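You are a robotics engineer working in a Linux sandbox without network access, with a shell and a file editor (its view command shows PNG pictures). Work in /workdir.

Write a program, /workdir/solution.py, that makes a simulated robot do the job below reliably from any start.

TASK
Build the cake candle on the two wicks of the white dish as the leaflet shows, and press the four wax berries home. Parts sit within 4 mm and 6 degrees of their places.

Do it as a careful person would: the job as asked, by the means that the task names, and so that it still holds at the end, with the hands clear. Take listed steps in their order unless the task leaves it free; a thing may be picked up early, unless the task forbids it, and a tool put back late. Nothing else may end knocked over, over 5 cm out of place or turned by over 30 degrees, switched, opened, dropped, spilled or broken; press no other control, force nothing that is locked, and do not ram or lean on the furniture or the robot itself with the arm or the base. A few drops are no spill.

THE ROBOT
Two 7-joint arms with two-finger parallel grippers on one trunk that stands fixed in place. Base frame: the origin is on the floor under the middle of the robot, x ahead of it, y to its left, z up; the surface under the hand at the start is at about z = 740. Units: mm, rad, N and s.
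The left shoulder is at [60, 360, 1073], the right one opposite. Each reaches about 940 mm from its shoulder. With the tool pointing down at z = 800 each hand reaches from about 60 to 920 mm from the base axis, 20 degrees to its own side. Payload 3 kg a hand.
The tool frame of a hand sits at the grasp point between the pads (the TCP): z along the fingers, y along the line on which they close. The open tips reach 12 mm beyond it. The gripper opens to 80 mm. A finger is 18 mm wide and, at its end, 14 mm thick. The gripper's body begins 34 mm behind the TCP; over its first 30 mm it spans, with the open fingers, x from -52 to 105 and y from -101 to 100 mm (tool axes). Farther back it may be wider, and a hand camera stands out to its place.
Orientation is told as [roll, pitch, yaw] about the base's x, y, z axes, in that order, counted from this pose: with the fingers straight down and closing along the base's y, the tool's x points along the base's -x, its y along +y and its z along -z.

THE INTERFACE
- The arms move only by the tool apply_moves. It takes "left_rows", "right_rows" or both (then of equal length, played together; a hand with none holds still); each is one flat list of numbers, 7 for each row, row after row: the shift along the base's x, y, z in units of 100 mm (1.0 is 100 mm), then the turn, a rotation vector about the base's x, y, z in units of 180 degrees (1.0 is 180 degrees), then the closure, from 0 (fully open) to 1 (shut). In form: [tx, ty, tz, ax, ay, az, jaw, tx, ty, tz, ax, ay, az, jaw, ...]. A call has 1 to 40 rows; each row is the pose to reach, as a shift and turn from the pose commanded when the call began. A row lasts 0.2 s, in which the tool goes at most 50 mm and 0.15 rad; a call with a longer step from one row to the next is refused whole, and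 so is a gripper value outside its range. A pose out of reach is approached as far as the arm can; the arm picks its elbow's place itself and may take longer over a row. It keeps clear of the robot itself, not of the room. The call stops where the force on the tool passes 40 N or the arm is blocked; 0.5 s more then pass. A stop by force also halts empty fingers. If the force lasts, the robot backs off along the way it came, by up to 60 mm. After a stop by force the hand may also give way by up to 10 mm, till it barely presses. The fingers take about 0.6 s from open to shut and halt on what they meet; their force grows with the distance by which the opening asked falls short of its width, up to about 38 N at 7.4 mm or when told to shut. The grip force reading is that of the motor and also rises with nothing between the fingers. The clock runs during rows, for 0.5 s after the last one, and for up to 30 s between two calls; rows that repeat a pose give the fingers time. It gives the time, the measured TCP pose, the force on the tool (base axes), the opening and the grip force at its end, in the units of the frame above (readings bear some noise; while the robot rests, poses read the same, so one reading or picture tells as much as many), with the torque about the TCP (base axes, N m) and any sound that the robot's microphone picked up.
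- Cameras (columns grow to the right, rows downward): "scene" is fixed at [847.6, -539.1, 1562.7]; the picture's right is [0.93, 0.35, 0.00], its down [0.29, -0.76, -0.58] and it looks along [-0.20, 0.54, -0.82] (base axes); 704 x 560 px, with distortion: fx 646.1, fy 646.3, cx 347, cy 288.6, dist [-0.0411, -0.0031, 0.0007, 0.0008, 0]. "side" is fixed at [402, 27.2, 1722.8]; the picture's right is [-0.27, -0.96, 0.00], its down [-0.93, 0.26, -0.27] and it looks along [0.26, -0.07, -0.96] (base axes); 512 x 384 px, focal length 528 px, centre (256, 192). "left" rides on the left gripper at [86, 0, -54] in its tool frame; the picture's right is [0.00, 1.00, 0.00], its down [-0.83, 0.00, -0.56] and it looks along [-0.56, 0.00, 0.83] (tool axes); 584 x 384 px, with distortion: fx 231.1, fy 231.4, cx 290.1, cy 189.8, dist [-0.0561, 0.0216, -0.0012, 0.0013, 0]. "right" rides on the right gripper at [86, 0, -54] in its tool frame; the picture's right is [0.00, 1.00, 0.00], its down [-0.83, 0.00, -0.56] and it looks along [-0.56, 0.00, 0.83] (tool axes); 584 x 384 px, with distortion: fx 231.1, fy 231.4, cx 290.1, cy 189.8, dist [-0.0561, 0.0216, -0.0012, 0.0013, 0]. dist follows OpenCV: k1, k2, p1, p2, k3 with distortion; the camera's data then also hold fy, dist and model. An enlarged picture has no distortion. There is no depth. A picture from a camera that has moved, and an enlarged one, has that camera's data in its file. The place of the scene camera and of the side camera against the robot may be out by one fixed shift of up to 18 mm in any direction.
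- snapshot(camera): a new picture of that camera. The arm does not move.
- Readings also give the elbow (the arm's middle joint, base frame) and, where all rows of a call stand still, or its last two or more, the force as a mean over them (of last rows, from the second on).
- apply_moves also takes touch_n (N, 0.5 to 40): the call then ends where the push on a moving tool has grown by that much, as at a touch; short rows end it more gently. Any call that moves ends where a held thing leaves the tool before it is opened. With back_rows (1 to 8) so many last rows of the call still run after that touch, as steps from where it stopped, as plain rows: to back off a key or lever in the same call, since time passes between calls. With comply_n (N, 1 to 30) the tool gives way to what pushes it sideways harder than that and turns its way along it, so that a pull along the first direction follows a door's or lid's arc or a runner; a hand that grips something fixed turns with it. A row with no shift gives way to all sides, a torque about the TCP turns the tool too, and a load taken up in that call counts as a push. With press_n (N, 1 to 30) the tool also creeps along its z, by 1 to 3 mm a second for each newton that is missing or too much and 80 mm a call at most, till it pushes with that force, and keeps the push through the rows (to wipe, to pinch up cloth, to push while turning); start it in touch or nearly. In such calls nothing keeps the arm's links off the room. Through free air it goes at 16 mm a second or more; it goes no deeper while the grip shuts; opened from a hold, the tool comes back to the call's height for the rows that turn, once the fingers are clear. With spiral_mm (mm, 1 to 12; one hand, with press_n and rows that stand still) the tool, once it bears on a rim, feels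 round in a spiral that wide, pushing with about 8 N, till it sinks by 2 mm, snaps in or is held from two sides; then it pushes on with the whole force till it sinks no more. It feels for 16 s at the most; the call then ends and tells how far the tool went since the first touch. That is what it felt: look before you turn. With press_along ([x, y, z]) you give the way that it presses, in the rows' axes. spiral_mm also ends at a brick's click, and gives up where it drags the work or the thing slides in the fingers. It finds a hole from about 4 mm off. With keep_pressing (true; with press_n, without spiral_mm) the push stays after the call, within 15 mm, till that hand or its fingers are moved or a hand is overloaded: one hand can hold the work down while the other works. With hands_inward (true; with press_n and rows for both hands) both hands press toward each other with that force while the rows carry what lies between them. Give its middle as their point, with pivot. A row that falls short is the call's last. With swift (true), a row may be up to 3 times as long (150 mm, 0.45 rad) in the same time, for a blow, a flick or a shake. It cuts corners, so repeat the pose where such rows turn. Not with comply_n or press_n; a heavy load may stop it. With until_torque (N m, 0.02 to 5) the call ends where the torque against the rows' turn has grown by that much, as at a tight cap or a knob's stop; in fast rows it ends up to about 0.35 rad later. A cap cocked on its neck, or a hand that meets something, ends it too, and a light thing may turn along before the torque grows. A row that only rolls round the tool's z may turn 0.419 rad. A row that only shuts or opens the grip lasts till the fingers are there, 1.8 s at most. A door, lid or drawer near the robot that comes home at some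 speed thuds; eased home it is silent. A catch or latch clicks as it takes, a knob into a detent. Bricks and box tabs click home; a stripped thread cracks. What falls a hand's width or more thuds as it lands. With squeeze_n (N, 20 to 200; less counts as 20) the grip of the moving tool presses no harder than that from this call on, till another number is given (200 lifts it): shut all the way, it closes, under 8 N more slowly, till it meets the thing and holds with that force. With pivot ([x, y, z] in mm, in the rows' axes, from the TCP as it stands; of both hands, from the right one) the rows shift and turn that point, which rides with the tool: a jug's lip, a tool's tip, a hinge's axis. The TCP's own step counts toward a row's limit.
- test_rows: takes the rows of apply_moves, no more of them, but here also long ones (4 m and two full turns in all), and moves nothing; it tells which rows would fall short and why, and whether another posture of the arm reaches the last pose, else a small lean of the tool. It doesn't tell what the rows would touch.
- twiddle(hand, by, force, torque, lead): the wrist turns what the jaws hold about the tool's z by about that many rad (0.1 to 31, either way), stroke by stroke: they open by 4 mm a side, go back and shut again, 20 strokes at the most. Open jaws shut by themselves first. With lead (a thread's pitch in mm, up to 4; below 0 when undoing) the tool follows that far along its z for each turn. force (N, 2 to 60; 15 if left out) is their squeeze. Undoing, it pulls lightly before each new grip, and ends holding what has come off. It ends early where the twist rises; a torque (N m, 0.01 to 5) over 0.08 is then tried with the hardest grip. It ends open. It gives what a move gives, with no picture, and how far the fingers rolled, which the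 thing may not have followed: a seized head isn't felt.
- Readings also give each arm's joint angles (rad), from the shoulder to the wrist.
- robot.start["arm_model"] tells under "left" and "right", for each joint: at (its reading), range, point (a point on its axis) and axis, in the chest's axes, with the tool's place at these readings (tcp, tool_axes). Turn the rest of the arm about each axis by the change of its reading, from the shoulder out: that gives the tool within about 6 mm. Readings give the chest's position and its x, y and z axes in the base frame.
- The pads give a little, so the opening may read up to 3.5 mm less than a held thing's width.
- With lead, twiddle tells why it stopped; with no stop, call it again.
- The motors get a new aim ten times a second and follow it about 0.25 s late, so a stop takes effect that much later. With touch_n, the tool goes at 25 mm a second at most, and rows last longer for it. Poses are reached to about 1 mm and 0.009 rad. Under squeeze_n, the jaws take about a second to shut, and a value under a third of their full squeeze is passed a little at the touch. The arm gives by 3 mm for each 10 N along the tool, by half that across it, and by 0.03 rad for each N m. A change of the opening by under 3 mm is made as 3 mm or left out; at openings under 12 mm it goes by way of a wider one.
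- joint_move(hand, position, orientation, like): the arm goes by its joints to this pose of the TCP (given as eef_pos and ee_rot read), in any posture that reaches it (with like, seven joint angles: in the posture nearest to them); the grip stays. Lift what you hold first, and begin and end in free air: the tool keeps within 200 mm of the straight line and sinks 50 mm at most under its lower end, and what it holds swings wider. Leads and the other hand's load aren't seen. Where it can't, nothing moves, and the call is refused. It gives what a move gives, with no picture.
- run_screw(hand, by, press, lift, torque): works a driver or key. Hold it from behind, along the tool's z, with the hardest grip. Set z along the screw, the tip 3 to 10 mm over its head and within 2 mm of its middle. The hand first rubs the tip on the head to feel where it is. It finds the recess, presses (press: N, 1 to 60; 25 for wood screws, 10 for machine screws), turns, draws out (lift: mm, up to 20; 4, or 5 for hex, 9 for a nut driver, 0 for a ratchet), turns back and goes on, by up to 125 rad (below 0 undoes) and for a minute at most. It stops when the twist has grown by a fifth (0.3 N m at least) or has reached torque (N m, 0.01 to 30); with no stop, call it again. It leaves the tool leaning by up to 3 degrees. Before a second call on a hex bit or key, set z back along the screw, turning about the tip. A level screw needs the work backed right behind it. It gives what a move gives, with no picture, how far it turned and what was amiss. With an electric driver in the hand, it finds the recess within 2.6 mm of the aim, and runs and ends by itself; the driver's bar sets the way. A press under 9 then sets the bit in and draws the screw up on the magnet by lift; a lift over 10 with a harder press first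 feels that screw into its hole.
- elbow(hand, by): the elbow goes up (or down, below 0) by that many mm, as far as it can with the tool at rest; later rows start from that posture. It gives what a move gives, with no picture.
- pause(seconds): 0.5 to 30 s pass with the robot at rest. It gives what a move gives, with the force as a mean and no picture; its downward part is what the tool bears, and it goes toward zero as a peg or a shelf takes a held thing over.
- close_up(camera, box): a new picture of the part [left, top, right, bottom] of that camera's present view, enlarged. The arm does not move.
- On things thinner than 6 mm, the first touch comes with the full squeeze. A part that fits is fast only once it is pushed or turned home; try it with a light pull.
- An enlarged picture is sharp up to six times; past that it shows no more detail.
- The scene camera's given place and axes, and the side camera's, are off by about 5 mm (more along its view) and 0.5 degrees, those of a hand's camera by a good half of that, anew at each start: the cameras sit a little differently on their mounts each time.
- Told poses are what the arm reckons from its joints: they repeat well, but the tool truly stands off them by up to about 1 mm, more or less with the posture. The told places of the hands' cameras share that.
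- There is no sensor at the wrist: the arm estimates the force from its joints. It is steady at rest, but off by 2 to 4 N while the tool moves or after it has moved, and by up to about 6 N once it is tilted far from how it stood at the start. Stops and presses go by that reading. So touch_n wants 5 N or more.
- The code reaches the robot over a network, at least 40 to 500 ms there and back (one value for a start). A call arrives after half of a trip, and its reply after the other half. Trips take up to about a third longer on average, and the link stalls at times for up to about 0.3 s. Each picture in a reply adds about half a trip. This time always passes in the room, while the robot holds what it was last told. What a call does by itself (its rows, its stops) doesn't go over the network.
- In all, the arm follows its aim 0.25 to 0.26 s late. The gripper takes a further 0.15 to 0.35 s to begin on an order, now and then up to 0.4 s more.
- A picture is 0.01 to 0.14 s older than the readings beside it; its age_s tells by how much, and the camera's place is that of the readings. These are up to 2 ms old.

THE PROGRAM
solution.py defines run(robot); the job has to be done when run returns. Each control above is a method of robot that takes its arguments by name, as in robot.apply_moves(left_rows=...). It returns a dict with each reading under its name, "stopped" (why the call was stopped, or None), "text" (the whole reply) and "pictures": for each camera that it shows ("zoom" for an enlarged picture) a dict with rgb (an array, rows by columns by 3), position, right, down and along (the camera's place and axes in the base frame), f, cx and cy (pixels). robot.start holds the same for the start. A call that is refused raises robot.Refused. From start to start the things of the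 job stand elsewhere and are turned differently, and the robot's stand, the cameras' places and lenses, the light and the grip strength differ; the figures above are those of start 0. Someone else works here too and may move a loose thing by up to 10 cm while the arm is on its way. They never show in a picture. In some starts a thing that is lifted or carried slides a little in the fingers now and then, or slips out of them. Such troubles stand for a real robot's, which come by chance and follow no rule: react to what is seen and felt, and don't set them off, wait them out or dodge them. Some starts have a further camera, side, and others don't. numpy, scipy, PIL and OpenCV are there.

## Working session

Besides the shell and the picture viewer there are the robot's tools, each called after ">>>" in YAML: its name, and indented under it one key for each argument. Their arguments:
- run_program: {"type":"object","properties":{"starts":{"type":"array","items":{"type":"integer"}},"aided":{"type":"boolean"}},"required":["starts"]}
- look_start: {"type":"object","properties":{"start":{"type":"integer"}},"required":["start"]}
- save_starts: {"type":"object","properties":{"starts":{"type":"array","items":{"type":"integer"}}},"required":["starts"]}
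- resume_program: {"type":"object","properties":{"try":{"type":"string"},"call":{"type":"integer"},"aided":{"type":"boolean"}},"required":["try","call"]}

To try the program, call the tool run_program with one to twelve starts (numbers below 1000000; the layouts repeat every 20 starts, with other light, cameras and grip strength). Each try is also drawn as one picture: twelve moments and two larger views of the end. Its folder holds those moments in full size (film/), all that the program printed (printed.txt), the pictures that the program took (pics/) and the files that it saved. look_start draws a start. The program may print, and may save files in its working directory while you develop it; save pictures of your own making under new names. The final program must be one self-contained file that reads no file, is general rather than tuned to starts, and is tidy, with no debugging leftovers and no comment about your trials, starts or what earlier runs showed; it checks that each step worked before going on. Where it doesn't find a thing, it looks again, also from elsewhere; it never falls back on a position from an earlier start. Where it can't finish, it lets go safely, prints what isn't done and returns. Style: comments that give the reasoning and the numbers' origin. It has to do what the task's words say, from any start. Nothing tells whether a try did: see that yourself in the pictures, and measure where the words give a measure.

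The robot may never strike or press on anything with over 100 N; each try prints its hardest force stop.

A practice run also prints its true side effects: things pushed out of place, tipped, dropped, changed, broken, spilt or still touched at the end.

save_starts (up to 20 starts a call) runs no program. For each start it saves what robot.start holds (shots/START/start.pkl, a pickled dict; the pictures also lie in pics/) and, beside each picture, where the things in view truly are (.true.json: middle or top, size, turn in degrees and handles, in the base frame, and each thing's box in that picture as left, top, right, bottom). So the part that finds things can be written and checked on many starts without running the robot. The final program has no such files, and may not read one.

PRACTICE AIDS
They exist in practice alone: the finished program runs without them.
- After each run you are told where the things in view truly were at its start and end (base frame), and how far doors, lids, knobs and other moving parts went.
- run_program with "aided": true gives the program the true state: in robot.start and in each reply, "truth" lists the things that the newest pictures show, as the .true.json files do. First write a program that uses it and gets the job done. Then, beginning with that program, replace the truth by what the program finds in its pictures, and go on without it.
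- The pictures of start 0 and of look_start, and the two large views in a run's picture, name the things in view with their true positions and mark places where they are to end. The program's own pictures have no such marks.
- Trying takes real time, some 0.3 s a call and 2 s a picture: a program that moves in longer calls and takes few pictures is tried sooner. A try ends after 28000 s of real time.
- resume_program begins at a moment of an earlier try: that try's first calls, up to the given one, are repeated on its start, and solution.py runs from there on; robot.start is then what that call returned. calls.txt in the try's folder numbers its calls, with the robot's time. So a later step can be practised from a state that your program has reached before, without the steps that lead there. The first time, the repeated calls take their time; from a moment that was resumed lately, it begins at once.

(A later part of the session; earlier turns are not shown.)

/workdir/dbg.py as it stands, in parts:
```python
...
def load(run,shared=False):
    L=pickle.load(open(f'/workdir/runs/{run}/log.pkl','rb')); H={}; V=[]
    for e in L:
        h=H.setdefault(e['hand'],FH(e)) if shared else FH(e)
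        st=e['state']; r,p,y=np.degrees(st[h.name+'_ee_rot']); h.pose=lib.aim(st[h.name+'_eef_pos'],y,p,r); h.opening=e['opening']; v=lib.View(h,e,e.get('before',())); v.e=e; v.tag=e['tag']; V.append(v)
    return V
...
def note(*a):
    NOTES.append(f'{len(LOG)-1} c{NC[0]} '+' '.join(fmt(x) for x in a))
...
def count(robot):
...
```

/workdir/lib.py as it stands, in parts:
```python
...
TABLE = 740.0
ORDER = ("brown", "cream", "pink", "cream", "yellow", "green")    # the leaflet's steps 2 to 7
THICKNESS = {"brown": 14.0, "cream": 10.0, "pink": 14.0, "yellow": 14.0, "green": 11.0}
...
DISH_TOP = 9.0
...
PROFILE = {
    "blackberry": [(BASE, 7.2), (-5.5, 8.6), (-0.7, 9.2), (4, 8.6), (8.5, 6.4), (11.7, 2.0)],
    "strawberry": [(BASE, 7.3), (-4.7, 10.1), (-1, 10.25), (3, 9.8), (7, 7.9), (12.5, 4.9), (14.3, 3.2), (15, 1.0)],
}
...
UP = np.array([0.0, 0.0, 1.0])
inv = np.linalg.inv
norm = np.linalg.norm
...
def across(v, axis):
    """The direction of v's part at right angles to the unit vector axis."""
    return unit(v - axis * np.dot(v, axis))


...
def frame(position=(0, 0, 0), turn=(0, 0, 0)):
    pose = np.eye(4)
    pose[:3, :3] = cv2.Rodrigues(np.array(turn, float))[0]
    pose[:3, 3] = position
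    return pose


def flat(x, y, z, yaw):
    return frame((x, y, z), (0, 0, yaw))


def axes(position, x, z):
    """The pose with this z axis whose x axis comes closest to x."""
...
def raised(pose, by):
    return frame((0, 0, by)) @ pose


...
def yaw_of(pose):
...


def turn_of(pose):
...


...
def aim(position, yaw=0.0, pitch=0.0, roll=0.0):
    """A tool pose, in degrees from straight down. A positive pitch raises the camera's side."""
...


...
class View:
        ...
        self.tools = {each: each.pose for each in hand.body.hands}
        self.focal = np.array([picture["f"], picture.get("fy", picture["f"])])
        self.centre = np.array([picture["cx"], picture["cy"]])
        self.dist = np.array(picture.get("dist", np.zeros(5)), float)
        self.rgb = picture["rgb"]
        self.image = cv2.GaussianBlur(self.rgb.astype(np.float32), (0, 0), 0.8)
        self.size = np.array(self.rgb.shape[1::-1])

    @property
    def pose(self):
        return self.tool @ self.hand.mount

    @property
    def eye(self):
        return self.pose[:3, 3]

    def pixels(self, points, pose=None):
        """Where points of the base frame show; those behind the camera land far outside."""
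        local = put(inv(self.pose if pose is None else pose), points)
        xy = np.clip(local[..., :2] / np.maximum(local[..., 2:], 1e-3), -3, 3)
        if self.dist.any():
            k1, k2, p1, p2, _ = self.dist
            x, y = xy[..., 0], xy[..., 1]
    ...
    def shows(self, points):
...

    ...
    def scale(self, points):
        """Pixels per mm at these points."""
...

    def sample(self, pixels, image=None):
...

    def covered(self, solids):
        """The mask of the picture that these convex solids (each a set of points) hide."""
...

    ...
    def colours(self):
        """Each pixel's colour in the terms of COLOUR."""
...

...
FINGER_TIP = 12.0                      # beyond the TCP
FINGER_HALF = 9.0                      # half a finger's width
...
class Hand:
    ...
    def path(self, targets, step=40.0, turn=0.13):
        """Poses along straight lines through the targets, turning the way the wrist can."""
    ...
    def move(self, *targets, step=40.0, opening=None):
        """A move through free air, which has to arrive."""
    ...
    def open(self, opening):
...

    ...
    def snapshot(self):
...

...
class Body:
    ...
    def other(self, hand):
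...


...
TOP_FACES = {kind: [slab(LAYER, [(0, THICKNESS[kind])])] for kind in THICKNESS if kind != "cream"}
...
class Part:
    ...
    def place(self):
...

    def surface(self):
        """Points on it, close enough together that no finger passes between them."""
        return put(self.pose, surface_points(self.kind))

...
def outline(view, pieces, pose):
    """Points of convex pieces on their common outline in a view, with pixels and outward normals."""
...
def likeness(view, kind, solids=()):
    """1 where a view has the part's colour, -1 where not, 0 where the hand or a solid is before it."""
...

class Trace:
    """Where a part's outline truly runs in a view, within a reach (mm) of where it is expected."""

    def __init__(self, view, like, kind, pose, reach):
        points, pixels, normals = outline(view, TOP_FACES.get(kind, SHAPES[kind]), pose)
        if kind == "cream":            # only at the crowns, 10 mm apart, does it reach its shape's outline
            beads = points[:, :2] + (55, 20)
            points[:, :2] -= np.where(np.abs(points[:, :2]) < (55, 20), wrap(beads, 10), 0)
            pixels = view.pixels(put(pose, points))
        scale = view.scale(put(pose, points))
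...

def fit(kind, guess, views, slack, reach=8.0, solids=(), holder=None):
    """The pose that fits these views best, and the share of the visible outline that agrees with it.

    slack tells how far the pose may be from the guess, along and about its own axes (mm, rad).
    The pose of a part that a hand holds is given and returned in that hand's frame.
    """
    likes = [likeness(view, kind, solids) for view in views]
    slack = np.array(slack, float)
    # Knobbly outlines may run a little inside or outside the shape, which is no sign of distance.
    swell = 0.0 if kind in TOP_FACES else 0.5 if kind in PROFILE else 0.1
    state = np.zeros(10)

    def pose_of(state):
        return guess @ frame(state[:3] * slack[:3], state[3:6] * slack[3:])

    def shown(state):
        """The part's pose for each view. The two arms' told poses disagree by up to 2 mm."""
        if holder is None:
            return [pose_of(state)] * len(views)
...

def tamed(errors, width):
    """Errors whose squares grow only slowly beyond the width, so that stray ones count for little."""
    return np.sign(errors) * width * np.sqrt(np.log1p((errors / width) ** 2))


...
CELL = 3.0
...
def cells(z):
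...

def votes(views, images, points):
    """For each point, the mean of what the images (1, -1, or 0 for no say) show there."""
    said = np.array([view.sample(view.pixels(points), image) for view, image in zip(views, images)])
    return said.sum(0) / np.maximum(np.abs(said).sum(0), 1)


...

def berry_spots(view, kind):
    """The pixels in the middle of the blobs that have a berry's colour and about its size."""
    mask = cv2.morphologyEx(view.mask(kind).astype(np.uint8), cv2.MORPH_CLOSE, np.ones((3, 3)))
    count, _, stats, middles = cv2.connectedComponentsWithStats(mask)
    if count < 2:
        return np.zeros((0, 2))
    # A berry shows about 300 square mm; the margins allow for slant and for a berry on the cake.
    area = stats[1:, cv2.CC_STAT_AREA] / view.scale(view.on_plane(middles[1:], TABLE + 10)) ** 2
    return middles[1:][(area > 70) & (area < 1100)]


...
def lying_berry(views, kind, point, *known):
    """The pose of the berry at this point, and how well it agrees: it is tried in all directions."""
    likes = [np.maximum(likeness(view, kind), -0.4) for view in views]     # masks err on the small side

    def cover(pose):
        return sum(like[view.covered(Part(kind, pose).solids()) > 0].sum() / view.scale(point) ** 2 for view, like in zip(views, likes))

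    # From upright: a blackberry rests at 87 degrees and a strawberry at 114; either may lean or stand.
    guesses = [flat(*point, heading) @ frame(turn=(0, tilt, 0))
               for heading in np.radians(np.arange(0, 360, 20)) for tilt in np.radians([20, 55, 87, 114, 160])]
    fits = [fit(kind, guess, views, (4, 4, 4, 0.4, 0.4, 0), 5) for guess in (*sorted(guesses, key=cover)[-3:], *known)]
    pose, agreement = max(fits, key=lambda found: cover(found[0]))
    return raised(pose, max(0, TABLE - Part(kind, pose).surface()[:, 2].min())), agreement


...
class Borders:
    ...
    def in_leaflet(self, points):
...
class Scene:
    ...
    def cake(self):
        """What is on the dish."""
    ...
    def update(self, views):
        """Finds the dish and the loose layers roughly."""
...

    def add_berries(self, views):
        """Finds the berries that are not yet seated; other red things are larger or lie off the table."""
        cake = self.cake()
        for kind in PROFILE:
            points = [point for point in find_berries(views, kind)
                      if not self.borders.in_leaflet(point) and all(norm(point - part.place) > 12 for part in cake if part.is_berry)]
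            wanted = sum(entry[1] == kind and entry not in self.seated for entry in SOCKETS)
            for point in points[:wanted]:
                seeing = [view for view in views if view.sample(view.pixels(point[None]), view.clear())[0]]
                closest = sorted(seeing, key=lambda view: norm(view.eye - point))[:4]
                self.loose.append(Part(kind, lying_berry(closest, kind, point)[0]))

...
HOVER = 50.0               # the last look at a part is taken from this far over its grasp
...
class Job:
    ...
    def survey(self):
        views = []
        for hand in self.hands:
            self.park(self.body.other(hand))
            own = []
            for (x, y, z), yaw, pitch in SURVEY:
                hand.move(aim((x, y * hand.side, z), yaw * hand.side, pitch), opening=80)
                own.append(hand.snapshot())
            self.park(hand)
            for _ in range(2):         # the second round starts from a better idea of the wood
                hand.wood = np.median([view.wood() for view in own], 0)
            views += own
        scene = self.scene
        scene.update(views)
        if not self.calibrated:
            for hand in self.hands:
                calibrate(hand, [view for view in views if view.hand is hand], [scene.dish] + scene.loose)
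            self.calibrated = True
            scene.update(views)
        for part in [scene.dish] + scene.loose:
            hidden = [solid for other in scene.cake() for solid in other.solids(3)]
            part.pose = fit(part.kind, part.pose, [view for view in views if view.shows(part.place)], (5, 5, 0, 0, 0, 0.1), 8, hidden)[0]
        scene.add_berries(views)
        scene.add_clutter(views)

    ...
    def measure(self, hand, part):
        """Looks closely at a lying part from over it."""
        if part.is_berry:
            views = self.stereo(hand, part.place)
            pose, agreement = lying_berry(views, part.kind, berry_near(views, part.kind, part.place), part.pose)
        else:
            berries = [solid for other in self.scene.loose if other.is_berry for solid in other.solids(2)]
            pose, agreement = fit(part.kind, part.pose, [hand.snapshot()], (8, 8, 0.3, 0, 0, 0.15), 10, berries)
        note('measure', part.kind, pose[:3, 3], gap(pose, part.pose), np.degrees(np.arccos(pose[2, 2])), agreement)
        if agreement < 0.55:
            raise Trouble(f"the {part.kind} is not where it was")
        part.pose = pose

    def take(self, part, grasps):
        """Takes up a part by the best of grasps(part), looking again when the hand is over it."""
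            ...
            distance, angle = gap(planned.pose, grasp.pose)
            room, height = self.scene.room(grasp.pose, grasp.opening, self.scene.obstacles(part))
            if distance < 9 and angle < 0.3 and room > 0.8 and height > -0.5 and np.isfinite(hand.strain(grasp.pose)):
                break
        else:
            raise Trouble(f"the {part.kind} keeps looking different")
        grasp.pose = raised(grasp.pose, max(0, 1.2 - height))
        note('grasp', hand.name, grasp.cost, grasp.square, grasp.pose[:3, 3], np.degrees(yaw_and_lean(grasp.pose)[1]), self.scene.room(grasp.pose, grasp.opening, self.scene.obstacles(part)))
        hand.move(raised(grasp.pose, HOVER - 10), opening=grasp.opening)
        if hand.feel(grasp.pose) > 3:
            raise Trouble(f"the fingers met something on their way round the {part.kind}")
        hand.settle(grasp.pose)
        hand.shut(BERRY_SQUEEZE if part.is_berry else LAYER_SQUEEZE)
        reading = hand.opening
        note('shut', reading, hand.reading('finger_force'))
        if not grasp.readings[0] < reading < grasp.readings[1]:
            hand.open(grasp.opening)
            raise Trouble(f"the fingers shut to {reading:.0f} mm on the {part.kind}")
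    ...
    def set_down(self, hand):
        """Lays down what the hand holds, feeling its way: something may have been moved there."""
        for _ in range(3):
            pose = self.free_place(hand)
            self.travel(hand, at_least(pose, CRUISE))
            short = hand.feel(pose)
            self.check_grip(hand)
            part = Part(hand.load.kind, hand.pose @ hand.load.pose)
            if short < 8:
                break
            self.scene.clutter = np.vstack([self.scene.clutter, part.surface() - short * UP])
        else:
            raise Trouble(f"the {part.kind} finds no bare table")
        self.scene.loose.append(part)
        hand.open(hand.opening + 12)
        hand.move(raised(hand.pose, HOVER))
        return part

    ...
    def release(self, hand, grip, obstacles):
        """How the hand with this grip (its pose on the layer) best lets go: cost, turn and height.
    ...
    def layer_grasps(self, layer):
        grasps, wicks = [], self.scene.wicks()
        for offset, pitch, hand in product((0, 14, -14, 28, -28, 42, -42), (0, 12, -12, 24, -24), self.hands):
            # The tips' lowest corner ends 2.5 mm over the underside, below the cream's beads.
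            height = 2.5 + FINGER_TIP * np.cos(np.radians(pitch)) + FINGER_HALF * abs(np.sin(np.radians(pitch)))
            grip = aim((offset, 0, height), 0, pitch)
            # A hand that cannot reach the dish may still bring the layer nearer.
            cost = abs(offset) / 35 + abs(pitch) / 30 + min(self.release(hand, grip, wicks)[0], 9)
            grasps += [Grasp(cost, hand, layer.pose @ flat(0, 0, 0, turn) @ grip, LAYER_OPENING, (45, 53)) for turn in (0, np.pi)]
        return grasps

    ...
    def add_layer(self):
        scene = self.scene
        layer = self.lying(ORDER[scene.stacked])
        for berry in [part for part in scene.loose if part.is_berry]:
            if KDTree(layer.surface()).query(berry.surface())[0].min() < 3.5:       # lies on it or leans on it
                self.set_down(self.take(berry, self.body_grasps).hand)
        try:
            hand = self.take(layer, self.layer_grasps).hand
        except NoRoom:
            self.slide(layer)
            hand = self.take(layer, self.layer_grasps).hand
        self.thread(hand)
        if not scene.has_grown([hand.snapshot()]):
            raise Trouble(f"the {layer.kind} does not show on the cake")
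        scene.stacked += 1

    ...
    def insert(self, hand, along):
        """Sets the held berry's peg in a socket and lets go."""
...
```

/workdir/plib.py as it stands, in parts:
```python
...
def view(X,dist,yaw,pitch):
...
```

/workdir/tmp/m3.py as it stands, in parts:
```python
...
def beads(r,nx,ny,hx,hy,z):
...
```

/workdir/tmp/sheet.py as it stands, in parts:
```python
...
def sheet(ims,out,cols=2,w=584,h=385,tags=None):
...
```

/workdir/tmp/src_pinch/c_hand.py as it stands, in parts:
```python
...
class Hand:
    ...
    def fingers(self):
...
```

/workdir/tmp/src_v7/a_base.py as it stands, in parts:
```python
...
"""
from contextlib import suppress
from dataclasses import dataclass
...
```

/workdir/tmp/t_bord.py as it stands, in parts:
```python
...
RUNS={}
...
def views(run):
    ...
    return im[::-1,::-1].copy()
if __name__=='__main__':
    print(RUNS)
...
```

View /workdir/tmp/s.png

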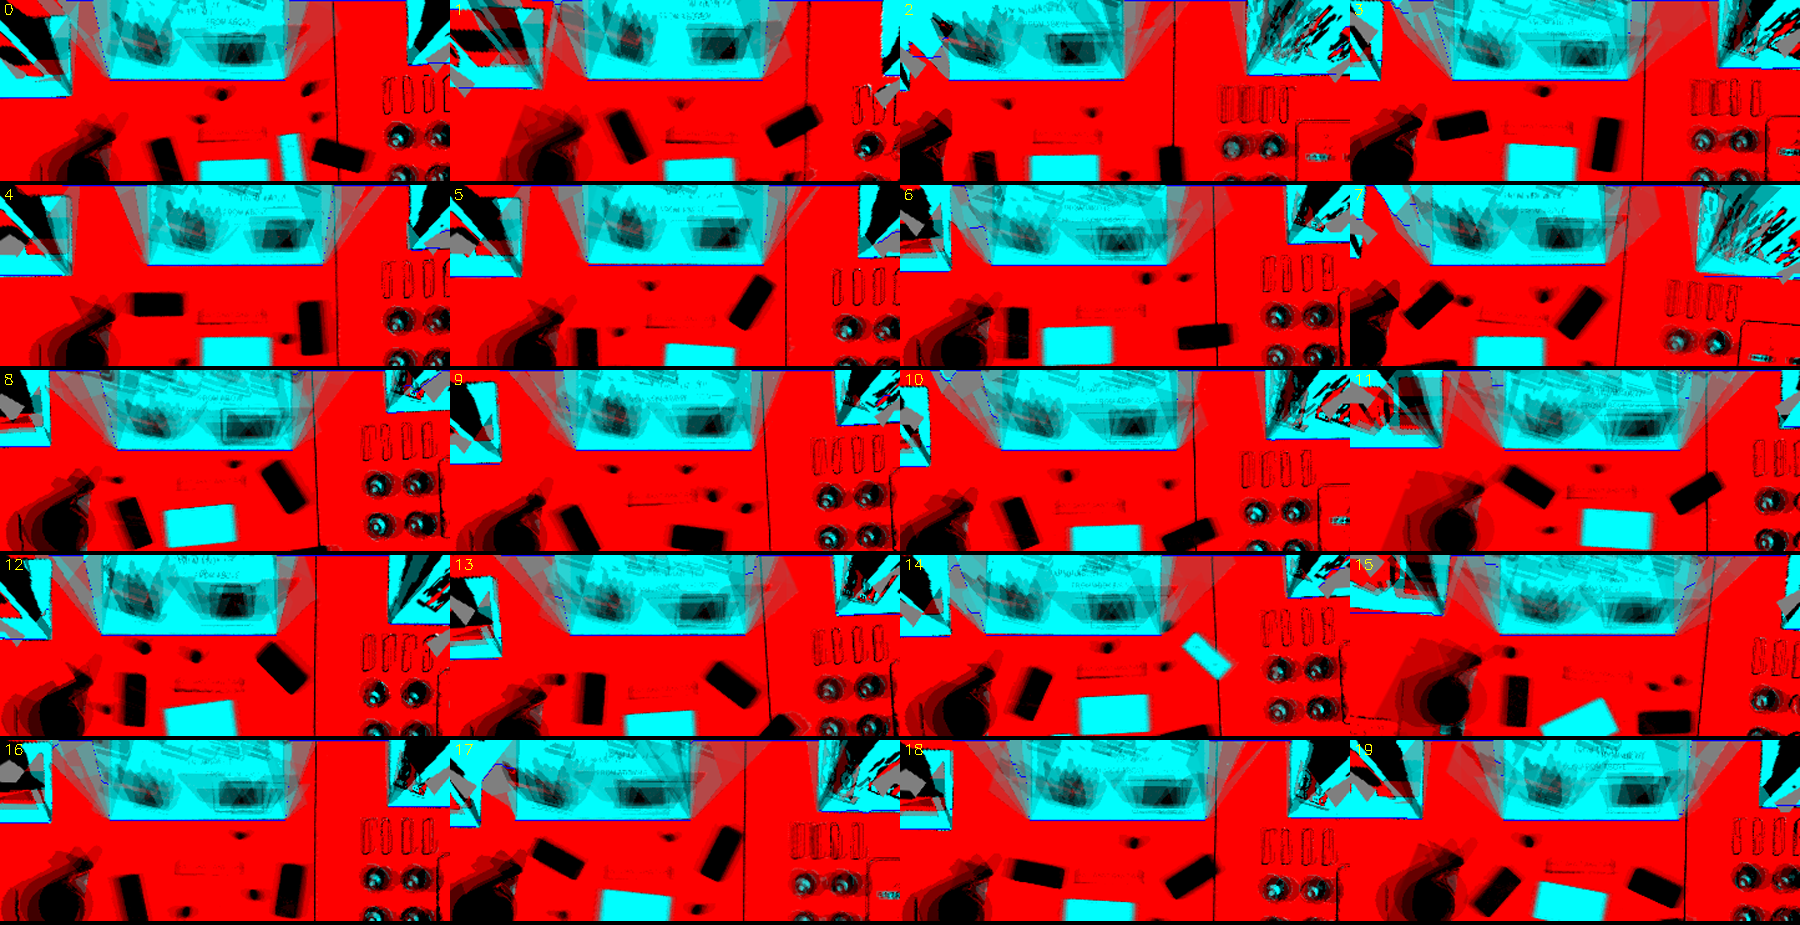

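```bash
cd /workdir; cat > tmp/t_flat.py <<'EOF'
import sys; sys.path.insert(0,'/workdir/tmp')
from t_bord import *
import re
src=open('lib.py').read()
def one(k):
    V,job=views(RUNS[k]); out=[]
    for p in job.scene.loose:
        if p.is_berry or p.kind not in('cream','brown'): continue
        vs=[v for v in V if v.shows(p.place)]
        a0=fit(p.kind,p.pose,vs,(5,5,0,0,0,.1),8)[1]
        P,a=fit(p.kind,p.pose,vs,(5,5,5,.1,.1,.1),8); t=np.degrees(turn_of(inv(p.pose)@P))
        s=f'{p.kind[:2]} {a0:.2f} {a:.2f} z{P[2,3]-TABLE:.1f} r{t[0]:.1f} p{t[1]:.1f}'
        if p.kind=='cream':
            P,a=G['fit'](p.kind,p.pose,vs,(5,5,5,.1,.1,.1),8); t=np.degrees(turn_of(inv(p.pose)@P))
            s+=f' / {a:.2f} z{P[2,3]-TABLE:.1f} r{t[0]:.1f} p{t[1]:.1f}'
        out.append(s)
    return f'{k} '+' | '.join(out)
G=dict(vars(lib)); f=src[src.index('def fit('):src.index('def tamed')]
exec(f.replace('else 0.1','else 1.0'),G)
if __name__=='__main__':
    with Pool(4) as p: print('\n'.join(p.map(one,sorted(RUNS))))
EOF
python tmp/t_flat.py
```

```text
0 br 0.94 0.94 z0.1 r-0.1 p-0.1 | cr 0.62 0.77 z1.9 r-7.4 p-0.3 / 0.96 z3.9 r-1.2 p-0.1 | cr 0.75 0.92 z2.0 r5.5 p0.7 / 1.00 z3.2 r1.0 p-0.1
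1 br 0.86 0.90 z1.4 r0.8 p-1.9 | cr 0.65 0.76 z5.4 r-10.0 p0.6 / 0.97 z3.3 r-2.7 p0.4 | cr 0.64 0.78 z1.1 r-5.6 p0.3 / 0.93 z3.2 r-0.1 p0.4
2 br 0.98 0.98 z-0.3 r-0.1 p0.3 | cr 0.82 0.93 z2.8 r-8.6 p-0.0 / 0.94 z2.3 r-1.3 p-0.5 | cr 0.76 0.82 z-0.4 r-5.0 p-1.6 / 0.98 z1.4 r-1.3 p-0.6
3 br 0.95 0.97 z-1.0 r-1.9 p1.3 | cr 0.56 0.67 z0.8 r5.7 p-0.4 / 0.99 z3.5 r-0.2 p-0.2 | cr 0.69 0.78 z0.6 r-9.2 p2.0 / 0.89 z2.8 r-1.5 p-0.2
4 br 0.89 0.88 z-0.0 r-5.2 p-1.0 | cr 0.69 0.85 z2.1 r-6.0 p1.4 / 0.98 z3.5 r-1.0 p0.5 | cr 0.82 0.81 z-0.3 r-10.0 p2.1 / 0.98 z2.3 r-1.3 p-0.0
5 br 0.95 0.95 z-0.4 r0.3 p-0.3 | cr 0.80 0.83 z0.1 r4.7 p-0.4 / 0.99 z2.2 r-0.5 p-0.4 | cr 0.81 0.88 z0.6 r-5.9 p-0.7 / 0.96 z2.1 r-0.9 p-0.3
6 br 0.94 0.94 z0.3 r-0.6 p0.1 | cr 0.74 0.80 z1.8 r-4.6 p-2.3 / 0.91 z2.8 r0.5 p-0.2 | cr 0.73 0.86 z1.4 r-8.0 p0.6 / 0.97 z1.8 r-1.4 p0.2
7 br 0.97 0.94 z-0.8 r-0.2 p1.3 | cr 0.71 0.81 z1.4 r7.1 p-0.8 / 0.90 z4.2 r-1.7 p0.5 | cr 0.76 0.88 z1.6 r-7.4 p-0.4 / 0.98 z2.2 r-4.1 p-0.5
8 br 0.91 0.93 z0.2 r-0.2 p-0.6 | cr 0.64 0.79 z2.3 r4.0 p-3.2 / 0.98 z2.7 r0.8 p-0.8 | cr 0.64 0.80 z1.0 r-8.0 p-0.4 / 0.94 z2.5 r-1.1 p-0.6
9 br 0.97 0.97 z0.5 r-0.2 p0.0 | cr 0.63 0.82 z0.4 r-9.9 p-0.7 / 1.00 z2.3 r-2.3 p-0.3 | cr 0.76 0.88 z1.9 r-6.1 p-1.5 / 0.98 z3.0 r0.1 p-0.1
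10 br 0.94 0.96 z0.5 r-0.6 p0.0 | cr 0.51 0.87 z1.6 r-8.4 p-0.9 / 0.98 z3.5 r-0.5 p0.2 | cr 0.78 0.75 z0.1 r-6.3 p0.5 / 0.99 z2.6 r-0.6 p0.4
11 br 0.96 0.95 z0.8 r-0.8 p-0.2 | cr 0.75 0.78 z0.9 r1.7 p-2.0 / 0.95 z1.3 r-0.5 p-0.4 | cr 0.68 0.75 z0.5 r5.1 p-0.7 / 0.93 z2.6 r-0.6 p0.1
12 br 0.96 0.96 z0.1 r-0.3 p-0.2 | cr 0.77 0.87 z1.4 r-4.2 p-1.9 / 0.99 z2.4 r-0.3 p-0.2 | cr 0.79 0.90 z0.9 r-6.6 p1.0 / 0.98 z2.3 r-2.7 p0.2
13 br 0.87 0.87 z-0.3 r-0.2 p0.0 | cr 0.69 0.78 z0.7 r5.0 p-2.1 / 1.00 z2.0 r-0.4 p0.1 | cr 0.61 0.82 z2.4 r-5.7 p-2.8 / 0.99 z3.7 r-0.4 p-0.7
14 br 0.98 0.98 z-0.1 r0.1 p0.1 | cr 0.74 0.91 z1.8 r-4.9 p-0.7 / 1.00 z2.5 r-0.8 p-0.2 | cr 0.77 0.93 z2.7 r6.3 p0.0 / 0.98 z2.8 r2.8 p-0.6
15 br 0.93 0.94 z-0.3 r0.1 p-0.1 | cr 0.78 0.75 z-1.4 r5.5 p-0.9 / 0.85 z1.4 r-0.9 p-0.6 | cr 0.55 0.83 z2.8 r-8.1 p1.1 / 0.97 z1.2 r-0.8 p0.0
16 br 0.97 0.97 z0.2 r-0.1 p-0.1 | cr 0.68 0.70 z0.2 r-4.6 p-0.6 / 0.98 z2.9 r-0.1 p0.3 | cr 0.69 0.75 z0.1 r-5.4 p0.5 / 0.91 z2.0 r-0.7 p0.3
17 br 0.90 0.87 z-0.7 r-0.0 p-1.4 | cr 0.69 0.70 z-0.1 r5.1 p-2.1 / 0.83 z1.2 r-2.0 p0.2 | cr 0.66 0.89 z3.5 r-8.0 p-1.3 / 0.96 z3.9 r-1.6 p-0.6
18 br 0.96 0.92 z-0.6 r-1.3 p1.3 | cr 0.80 0.86 z1.9 r-4.9 p-2.4 / 0.91 z2.0 r0.9 p-0.5 | cr 0.58 0.73 z2.6 r-4.9 p2.8 / 1.00 z3.2 r-0.0 p0.4
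19 br 0.94 0.94 z-0.6 r-0.6 p0.2 | cr 0.75 0.85 z0.6 r4.0 p-0.5 / 0.95 z1.8 r0.6 p-0.3 | cr 0.75 0.85 z-0.3 r-7.2 p-0.7 / 0.99 z1.6 r-2.1 p-0.5
```

```bash
cd /workdir; cat > tmp/sub.py <<'EOF'
def sub(f,a,b):
    f='/workdir/src/'+f; s=open(f).read(); assert s.count(a)==1,(f,a,s.count(a)); open(f,'w').write(s.replace(a,b))
EOF
python - <<'EOF'
import sys; sys.path.insert(0,'tmp'); from sub import sub
sub('d_fit.py','''    def surface(self):
        """Points on it, close''','''    @property
    def lies_flat(self):
        """Whether a layer rests on the table alone. The lowest thing to lean on is the dish's rim."""
        return self.surface()[:, 2].max() < TABLE + THICKNESS[self.kind] + DISH_TOP - 1.5

    def surface(self):
        """Points on it, close''')
sub('d_fit.py','''    # Knobbly outlines may run a little inside or outside the shape, which is no sign of distance.
    swell = 0.0 if kind in TOP_FACES else 0.5 if kind in PROFILE else 0.1
''','''    # Knobbly outlines may run a little inside or outside the shape; one view cannot tell that from distance.
    swell = 0.0 if kind in TOP_FACES else 0.5 if kind in PROFILE else 0.1 if len(views) == 1 else 1.0
''')
sub('d_fit.py','''class Trace:
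''','''def cover(part, views, likes):
    """The square mm of its own colour that a part covers in the views, less those of other colours."""
    return sum(like[view.covered(part.solids()) > 0].sum() / view.scale(part.place) ** 2 for view, like in zip(views, likes))


class Trace:
''')
sub('e_find.py','''    def cover(pose):
        return sum(like[view.covered(Part(kind, pose).solids()) > 0].sum() / view.scale(point) ** 2 for view, like in zip(views, likes))

''','''    def merit(pose):
        return cover(Part(kind, pose), views, likes)

''')
sub('e_find.py','sorted(guesses, key=cover)[-3:]','sorted(guesses, key=merit)[-3:]')
sub('e_find.py','key=lambda found: cover(found[0])','key=lambda found: merit(found[0])')
sub('e_find.py','''def votes(views, images, points):
    """For each point, the mean of what the images (1, -1, or 0 for no say) show there."""
    said = np.array([view.sample(view.pixels(points), image) for view, image in zip(views, images)])
    return said.sum(0) / np.maximum(np.abs(said).sum(0), 1)
''','''def votes(views, images, points, quorum=1):
    """For each point, the mean of what the images (1, -1, or 0 for no say) show there; less where few have a say."""
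    said = np.array([view.sample(view.pixels(points), image) for view, image in zip(views, images)])
    return said.sum(0) / np.maximum(np.abs(said).sum(0), quorum)
''')
sub('e_find.py','''def berry_spots(view, kind):
''','''def fallen_layers(views, kind, borders, solids):
    """Guesses at a layer that rests on something: it fills room in which nearly all views show its colour."""
    likes = [likeness(view, kind, solids) for view in views]
    room = np.array([cells(TABLE + z) for z in np.arange(3, 120, 6)])
    labels, _ = ndimage.label(np.array([votes(views, likes, points, 4) > 0.7 for points in room]) & ~borders.in_leaflet(room))
    guesses = []
    for label in np.flatnonzero(np.bincount(labels.ravel())[1:] * 6 * CELL ** 2 > 15000) + 1:      # a quarter of a layer
        blob = room[labels == label]
        along = np.linalg.eigh(np.cov(blob.T))[1][:, -1]
        middle = axes(blob.mean(0), along, across(UP, along))
        guesses += [middle @ frame((shift, 0, 0), (roll, 0, 0)) @ frame((0, 0, -THICKNESS[kind] / 2))
                    for shift in range(-30, 31, 10) for roll in np.radians(range(-90, 91, 15))]
    return sorted(guesses, key=lambda pose: cover(Part(kind, pose), views, likes))[-3:]


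def berry_spots(view, kind):
''')
sub('f_scene.py','''    def add_berries(self, views):
''','''    def masking(self, part):
        """The solids that may hide a part or that share its colour."""
        white = [other for other in [self.dish] + self.loose if part.kind == "cream" and other.kind in ("cream", "dish")]
        berries = [other for other in self.loose if other.is_berry]
        return [solid for other in self.cake() + white + berries if other is not part for solid in other.solids(2)]

    def add_layers(self, views):
        """Measures the loose layers in all six freedoms, since one that was dropped may rest on anything."""
        rough, self.loose = self.loose, []
        for kind in ORDER[self.stacked:]:
            layer = Part(kind, np.eye(4))
            solids = self.masking(layer)

            def best(guesses):
                fits = [fit(kind, pose, [view for view in views if view.shows(pose[:3, 3])], (6, 6, 6, 0.15, 0.15, 0.1), 8, solids) for pose in guesses]
                return max(fits, key=lambda found: found[1], default=(None, 0))

            guesses = [part.pose for part in rough if part.kind == kind and all(norm(part.place - other.place) > 20 for other in self.loose if other.kind == kind)][:1]
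            layer.pose, agreement = best(guesses)
            if agreement < 0.8:
                layer.pose, agreement = best(guesses + fallen_layers(views, kind, self.borders, solids))
                note('fallen', kind, agreement)
            if agreement > 0.6:
                note('layer', kind, layer.place, layer.pose[:3, 0], layer.pose[:3, 2], agreement, layer.lies_flat)
                if layer.lies_flat:
                    layer.pose = flat(*layer.place[:2], TABLE, yaw_of(layer.pose))
                self.loose.append(layer)

    def add_berries(self, views):
''')
sub('g_job.py','''        for part in [scene.dish] + scene.loose:
            hidden = [solid for other in scene.cake() for solid in other.solids(3)]
            part.pose = fit(part.kind, part.pose, [view for view in views if view.shows(part.place)], (5, 5, 0, 0, 0, 0.1), 8, hidden)[0]
''','''        dish = scene.dish
        dish.pose = fit("dish", dish.pose, [view for view in views if view.shows(dish.place)], (5, 5, 0, 0, 0, 0.1), 8, scene.masking(dish))[0]
        scene.add_layers(views)
''')
sub('g_job.py','''            berries = [solid for other in self.scene.loose if other.is_berry for solid in other.solids(2)]
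            pose, agreement = fit(part.kind, part.pose, [hand.snapshot()], (8, 8, 0.3, 0, 0, 0.15), 10, berries)
''','''            pose, agreement = fit(part.kind, part.pose, [hand.snapshot()], (8, 8, 0.3, 0, 0, 0.15), 10, self.scene.masking(part))
''')
sub('g_job.py','''        hand.move(raised(grasp.pose, HOVER - 10), opening=grasp.opening)
''','''        # It comes down in the plane of its fingers.
        hand.move(frame((HOVER - 15) * across(UP, grasp.pose[:3, 1])) @ grasp.pose, opening=grasp.opening)
''')
sub('g_job.py','''        self.scene.loose.append(part)
        hand.open(hand.opening + 12)
''','''        if not part.is_berry:
            part.pose = flat(*part.place[:2], TABLE, yaw_of(part.pose))
        self.scene.loose.append(part)
        hand.open(hand.opening + 12)
''')
sub('g_job.py','''        for offset, pitch, hand in product((0, 14, -14, 28, -28, 42, -42), (0, 12, -12, 24, -24), self.hands):
            # The tips' lowest corner ends 2.5 mm over the underside, below the cream's beads.
            height = 2.5 + FINGER_TIP * np.cos(np.radians(pitch)) + FINGER_HALF * abs(np.sin(np.radians(pitch)))
            grip = aim((offset, 0, height), 0, pitch)
            # A hand that cannot reach the dish may still bring the layer nearer.
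            cost = abs(offset) / 35 + abs(pitch) / 30 + min(self.release(hand, grip, wicks)[0], 9)
''','''        # The tips' lowest corner ends 2.5 mm over the underside, below the cream's beads; better lower, if that is off the table.
        corners_at = (2.5,) if layer.lies_flat else (-3.0, 1.0)
        for offset, pitch, corner, hand in product((0, 14, -14, 28, -28, 42, -42), (0, 12, -12, 24, -24), corners_at, self.hands):
            height = corner + FINGER_TIP * np.cos(np.radians(pitch)) + FINGER_HALF * abs(np.sin(np.radians(pitch)))
            grip = aim((offset, 0, height), 0, pitch)
            # A hand that cannot reach the dish may still bring the layer nearer.
            cost = abs(offset) / 35 + abs(pitch) / 30 + (corner - corners_at[0]) / 4 + min(self.release(hand, grip, wicks)[0], 9)
''')
sub('g_job.py','''        try:
            hand = self.take(layer, self.layer_grasps).hand
''','''        if not layer.lies_flat:
            layer = self.set_down(self.take(layer, self.layer_grasps).hand)
        try:
            hand = self.take(layer, self.layer_grasps).hand
''')
EOF
./build.sh; cat > tmp/t_fallen.py <<'EOF'
import sys,glob,json,pickle,time; sys.path.insert(0,'/workdir')
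from lib import *; import dbg, lib
V=dbg.load('047_start98')[24:34]
job=pickle.load(open('runs/047_start98/state_176.pkl','rb')); sc=job.scene
t=time.time(); sc.update(V); print(time.time()-t); sc.add_layers(V); print(time.time()-t); print('\n'.join(dbg.NOTES))
EOF
python tmp/t_fallen.py
```

```text
2.233142137527466
6.430238246917725
-1 c0 leaflet 828.0 -0.02 18.0
-1 c0 slab dish 0.99 [588.0 57.0]
-1 c0 face cream 0.03
-1 c0 slab cream 0.61 [519.0 -9.00]
-1 c0 slab yellow 1.43 [423.0 81.0]
-1 c0 slab green 1.45 [693.0 -162.0]
-1 c0 fallen cream 0.49
-1 c0 layer yellow [422.1 81.4 740.5] [-0.28 0.96 -0.00] [-0.00 0.00 1.00] 0.96 True
-1 c0 layer green [693.7 -161.1 740.8] [-0.55 0.83 -0.00] [-0.01 -0.00 1.00] 0.99 True
```

```bash
cd /workdir; cat >> tmp/t_fallen.py <<'EOF'
sys.path.insert(0,'tmp'); from sheet import sheet
np.set_printoptions(precision=2,suppress=True)
solids=sc.masking(Part('cream',np.eye(4)))
G=fallen_layers(V,'cream',sc.borders,solids)
for g in G:
    P,a=fit('cream',g,[v for v in V if v.shows(g[:3,3])],(6,6,6,.15,.15,.1),8,solids); print(g[:3,3],g[:3,0],g[:3,2],'->',P[:3,3],P[:3,0],P[:3,2],a)
ims=[]
for v in V:
    im=cv2.resize(v.rgb,None,fx=4,fy=4,interpolation=cv2.INTER_CUBIC); l=likeness(v,'cream',solids)
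    im[cv2.resize((l==0).astype(np.uint8),None,fx=4,fy=4,interpolation=0)>0]//=2
    for Q,c in((g,(255,0,0)),(P,(0,0,255))):
        for p in outline(v,SHAPES['cream'],Q)[1]: cv2.circle(im,tuple(int(x) for x in p*4+1.5),1,c,-1)
    c=(v.pixels(P[:3,3])*4).astype(int); im=np.pad(im,((300,300),(300,300),(0,0))); ims.append(im[max(c[1],0):c[1]+600,max(c[0],0):c[0]+600])
sheet([i for i in ims if i.size],'tmp/s.png',5,330,330)
EOF
python tmp/t_fallen.py | tail -3
```

```text
[812.64  27.1  799.65] [ 0.03 -1.   -0.01] [-0.87 -0.04  0.5 ] -> [841.49  24.06 764.81] [ 0.03 -1.   -0.01] [-0.87 -0.03  0.49] 0.4738219895287958
[810.81  27.06 797.82] [ 0.03 -1.   -0.01] [-0.5  -0.03  0.87] -> [841.57  23.35 765.1 ] [ 0.02 -1.    0.01] [-0.85 -0.01  0.53] 0.4869791666666667
[811.85  27.09 798.61] [ 0.03 -1.   -0.01] [-0.71 -0.03  0.71] -> [841.73  23.9  764.85] [ 0.02 -1.    0.  ] [-0.86 -0.02  0.51] 0.4806201550387597
```

View /workdir/tmp/s.png

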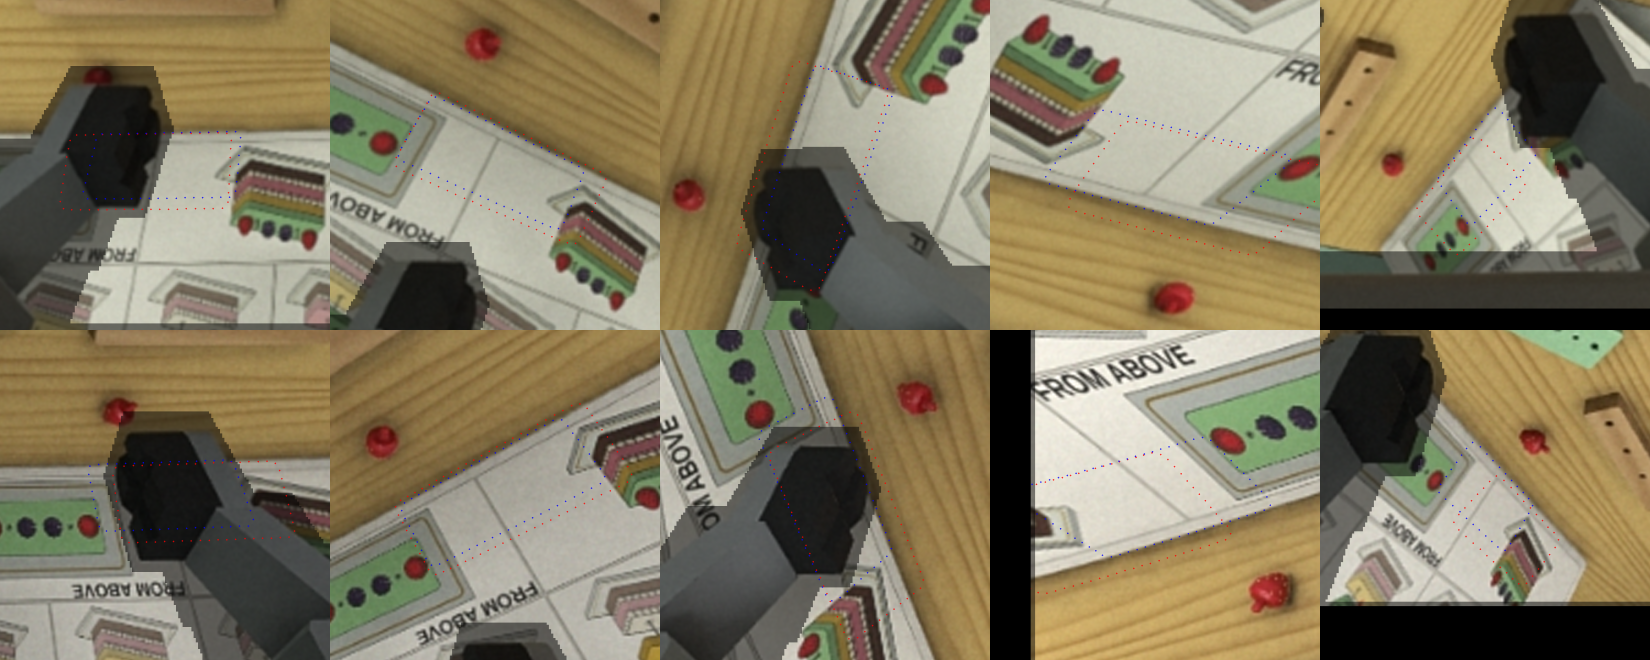

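```bash
cd /workdir; python - <<'EOF'
import sys; sys.path.insert(0,'tmp'); from sub import sub
sub('e_find.py','''        guesses += [middle @ frame((shift, 0, 0), (roll, 0, 0)) @ frame((0, 0, -THICKNESS[kind] / 2))
                    for shift in range(-30, 31, 10) for roll in np.radians(range(-90, 91, 15))]
    return sorted(guesses, key=lambda pose: cover(Part(kind, pose), views, likes))[-3:]
''','''        poses = [middle @ frame((shift, 0, 0), (roll, 0, 0)) @ frame((0, 0, -THICKNESS[kind] / 2))
                 for shift in range(-30, 31, 10) for roll in np.radians(range(-90, 91, 15))]
        guesses += sorted(poses, key=lambda pose: cover(Part(kind, pose), views, likes))[-3:]
    return guesses
''')
sub('f_scene.py','''                return max(fits, key=lambda found: found[1], default=(None, 0))
''','''                return max((found for found in fits if not self.borders.in_leaflet(found[0][:3, 3])), key=lambda found: found[1], default=(None, 0))
''')
EOF
./build.sh; sed -i 's/^ims=\[\]/P=sc.loose[0].pose; ims=[]/' tmp/t_fallen.py; python tmp/t_fallen.py
```

```text
2.423386335372925
10.710439920425415
-1 c0 leaflet 828.0 -0.02 18.0
-1 c0 slab dish 0.99 [588.0 57.0]
-1 c0 face cream 0.03
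-1 c0 slab cream 0.61 [519.0 -9.00]
-1 c0 slab yellow 1.43 [423.0 81.0]
-1 c0 slab green 1.45 [693.0 -162.0]
-1 c0 fallen cream 1.00
-1 c0 layer cream [529.0 -9.96 770.5] [-0.58 -0.75 -0.32] [-0.48 0.01 0.88] 1.00 False
-1 c0 layer yellow [422.1 81.4 740.5] [-0.28 0.96 -0.00] [-0.00 0.00 1.00] 0.96 True
-1 c0 layer green [693.7 -161.1 740.8] [-0.55 0.83 -0.00] [-0.01 -0.00 1.00] 0.99 True
[784.52 479.03 786.2 ] [ 0.   -1.    0.03] [-1. -0.  0.] -> [794.62 484.2  770.78] [ 0.02 -1.   -0.02] [-0.96 -0.01 -0.28] 0.6201117318435754
[774.73 468.96 785.18] [ 0.   -1.    0.03] [0.97 0.01 0.26] -> [784.89 474.94 768.09] [ 0.02 -1.   -0.02] [0.96 0.01 0.3 ] 0.6628571428571428
[774.69 478.95 784.9 ] [ 0.   -1.    0.03] [0.97 0.01 0.26] -> [784.68 475.51 768.24] [ 0.01 -1.   -0.01] [0.95 0.01 0.32] 0.6571428571428571
[ 929.59 -388.7   747.78] [-1.   -0.04 -0.06] [-0.03 -0.5   0.86] -> [ 938.4  -384.45  752.  ] [-0.99  0.16  0.04] [-0.04 -0.45  0.89] 0.4095238095238095
[ 949.54 -387.9   749.  ] [-1.   -0.04 -0.06] [-0.03 -0.5   0.86] -> [ 948.98 -386.14  751.18] [-0.98  0.17  0.05] [-0.03 -0.43  0.9 ] 0.3883495145631068
[ 939.56 -388.3   748.39] [-1.   -0.04 -0.06] [-0.03 -0.5   0.86] -> [ 941.93 -385.47  751.23] [-0.98  0.17  0.05] [-0.02 -0.42  0.91] 0.40384615384615385
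[812.64  27.1  799.65] [ 0.03 -1.   -0.01] [-0.87 -0.04  0.5 ] -> [841.49  24.06 764.81] [ 0.03 -1.   -0.01] [-0.87 -0.03  0.49] 0.4738219895287958
[810.81  27.06 797.82] [ 0.03 -1.   -0.01] [-0.5  -0.03  0.87] -> [841.57  23.35 765.1 ] [ 0.02 -1.    0.01] [-0.85 -0.01  0.53] 0.4869791666666667
[811.85  27.09 798.61] [ 0.03 -1.   -0.01] [-0.71 -0.03  0.71] -> [841.73  23.9  764.85] [ 0.02 -1.    0.  ] [-0.86 -0.02  0.51] 0.4806201550387597
[ 820.42 -442.96  776.31] [ 0.21 -0.93 -0.31] [0.88 0.04 0.47] -> [ 830.07 -451.34  762.02] [ 0.03 -1.   -0.03] [0.85 0.01 0.53] 0.6229508196721312
[ 824.57 -461.48  770.01] [ 0.21 -0.93 -0.31] [0.88 0.04 0.47] -> [ 830.4  -451.71  761.83] [ 0.03 -1.   -0.04] [0.85 0.01 0.53] 0.608
[ 822.49 -452.22  773.16] [ 0.21 -0.93 -0.31] [0.88 0.04 0.47] -> [ 830.29 -451.5   761.84] [ 0.03 -1.   -0.03] [0.85 0.01 0.53] 0.616
[980.35 307.96 809.13] [-0.65 -0.57  0.49] [-0.01  0.66  0.75] -> [983.94 311.36 805.49] [-0.67 -0.61  0.42] [-0.09  0.63  0.77] 0.3563218390804598
[982.24 307.18 810.72] [-0.65 -0.57  0.49] [-0.39  0.81  0.44] -> [984.01 305.7  810.89] [-0.71 -0.56  0.44] [-0.29  0.79  0.53] 0.31521739130434784
[981.33 307.44 809.82] [-0.65 -0.57  0.49] [-0.2   0.76  0.62] -> [984.19 305.76 810.75] [-0.7  -0.56  0.44] [-0.27  0.78  0.56] 0.31521739130434784
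[ 985.18 -277.93  818.71] [-0.81  0.29  0.51] [-0.34 -0.94  0.  ] -> [ 985.92 -276.88  815.61] [-0.79  0.3   0.54] [-0.36 -0.93 -0.  ] 0.16853932584269662
[ 977.09 -275.04  823.84] [-0.81  0.29  0.51] [-0.34 -0.94  0.  ] -> [ 977.62 -277.    820.94] [-0.78  0.25  0.57] [-0.32 -0.95 -0.02] 0.11235955056179775
[ 969.01 -272.16  828.97] [-0.81  0.29  0.51] [-0.34 -0.94  0.  ] -> [ 965.48 -266.15  831.67] [-0.78  0.25  0.57] [-0.32 -0.95 -0.03] 0.18556701030927836
```

View /workdir/tmp/s.png

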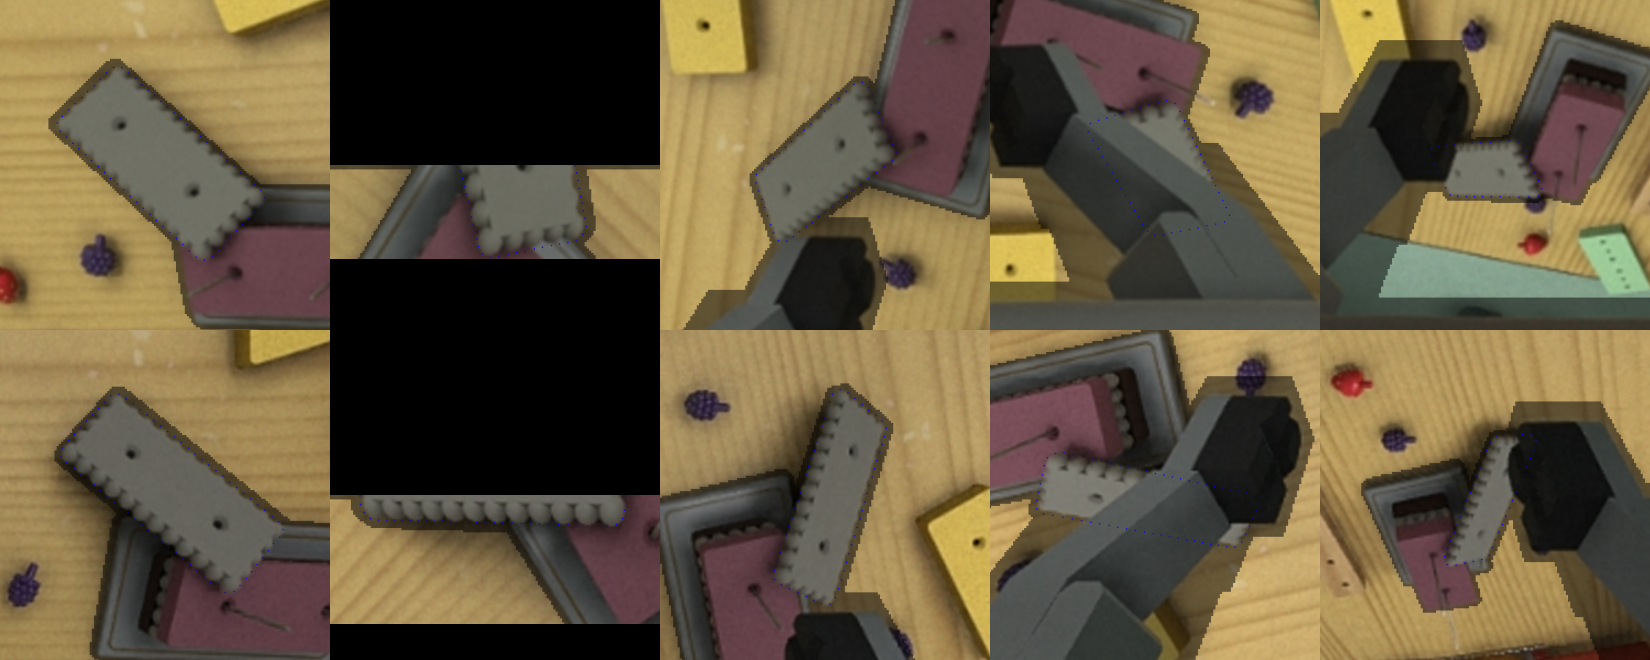

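```bash
cd /workdir; python - <<'EOF'
import sys; sys.path.insert(0,'tmp'); from sub import sub
s=open('src/f_scene.py').read()
a=s.index('    def add_layers(self'); b=s.index('    def add_berries(self')
s=s[:a]+'''    def fit_layer(self, layer, views, guesses, least):
        """Gives a layer the pose, free in all six ways, that agrees best near these guesses; if that is enough."""
        fits = [fit(layer.kind, guess, [view for view in views if view.shows(guess[:3, 3])], (6, 6, 6, 0.15, 0.15, 0.1), 8, self.masking(layer))
                for guess in guesses]
        fits = [(pose, agreement) for pose, agreement in fits if agreement > least and not self.borders.in_leaflet(pose[:3, 3])]
        if fits:
            layer.pose = max(fits, key=lambda found: found[1])[0]
            note('layer', layer.kind, len(guesses), layer.place, layer.pose[:3, 0], layer.pose[:3, 2], max(found[1] for found in fits), layer.lies_flat)
            if layer.lies_flat:
                layer.pose = flat(*layer.place[:2], TABLE, yaw_of(layer.pose))
        return bool(fits)

    def add_layers(self, views):
        """Measures the layers that lie flat, and looks for the others: one that was dropped may rest on anything."""
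        self.loose = [layer for layer in self.loose if self.fit_layer(layer, views, [layer.pose], 0.75)]
        for kind in (Counter(ORDER[self.stacked:]) - Counter(layer.kind for layer in self.loose)).elements():
            layer = Part(kind, np.eye(4))
            if self.fit_layer(layer, views, fallen_layers(views, kind, self.borders, self.masking(layer)), 0.65):
                self.loose.append(layer)

'''+s[b:]
open('src/f_scene.py','w').write(s)
sub('a_base.py','from contextlib','from collections import Counter\nfrom contextlib')
EOF
./res.sh 047_start98 176 'job.up_to_date=False; job.achieve(lambda: job.scene.stacked>3, job.add_layer); job.achieve(lambda: job.scene.stacked>4, job.add_layer)'; python tmp/t_fallen.py | head -12
```

```text
2.4079091548919678
10.446043252944946
-1 c0 leaflet 828.0 -0.02 18.0
-1 c0 slab dish 0.99 [588.0 57.0]
-1 c0 face cream 0.03
-1 c0 slab cream 0.61 [519.0 -9.00]
-1 c0 slab yellow 1.43 [423.0 81.0]
-1 c0 slab green 1.45 [693.0 -162.0]
-1 c0 layer yellow 1 [422.1 81.4 740.5] [-0.28 0.96 -0.00] [-0.00 0.00 1.00] 0.96 True
-1 c0 layer green 1 [693.7 -161.1 740.8] [-0.55 0.83 -0.00] [-0.01 -0.00 1.00] 0.99 True
-1 c0 layer cream 21 [529.0 -9.96 770.5] [-0.58 -0.75 -0.32] [-0.48 0.01 0.88] 1.00 False
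[784.52 479.03 786.2 ] [ 0.   -1.    0.03] [-1. -0.  0.] -> [794.62 484.2  770.78] [ 0.02 -1.   -0.02] [-0.96 -0.01 -0.28] 0.6201117318435754
```

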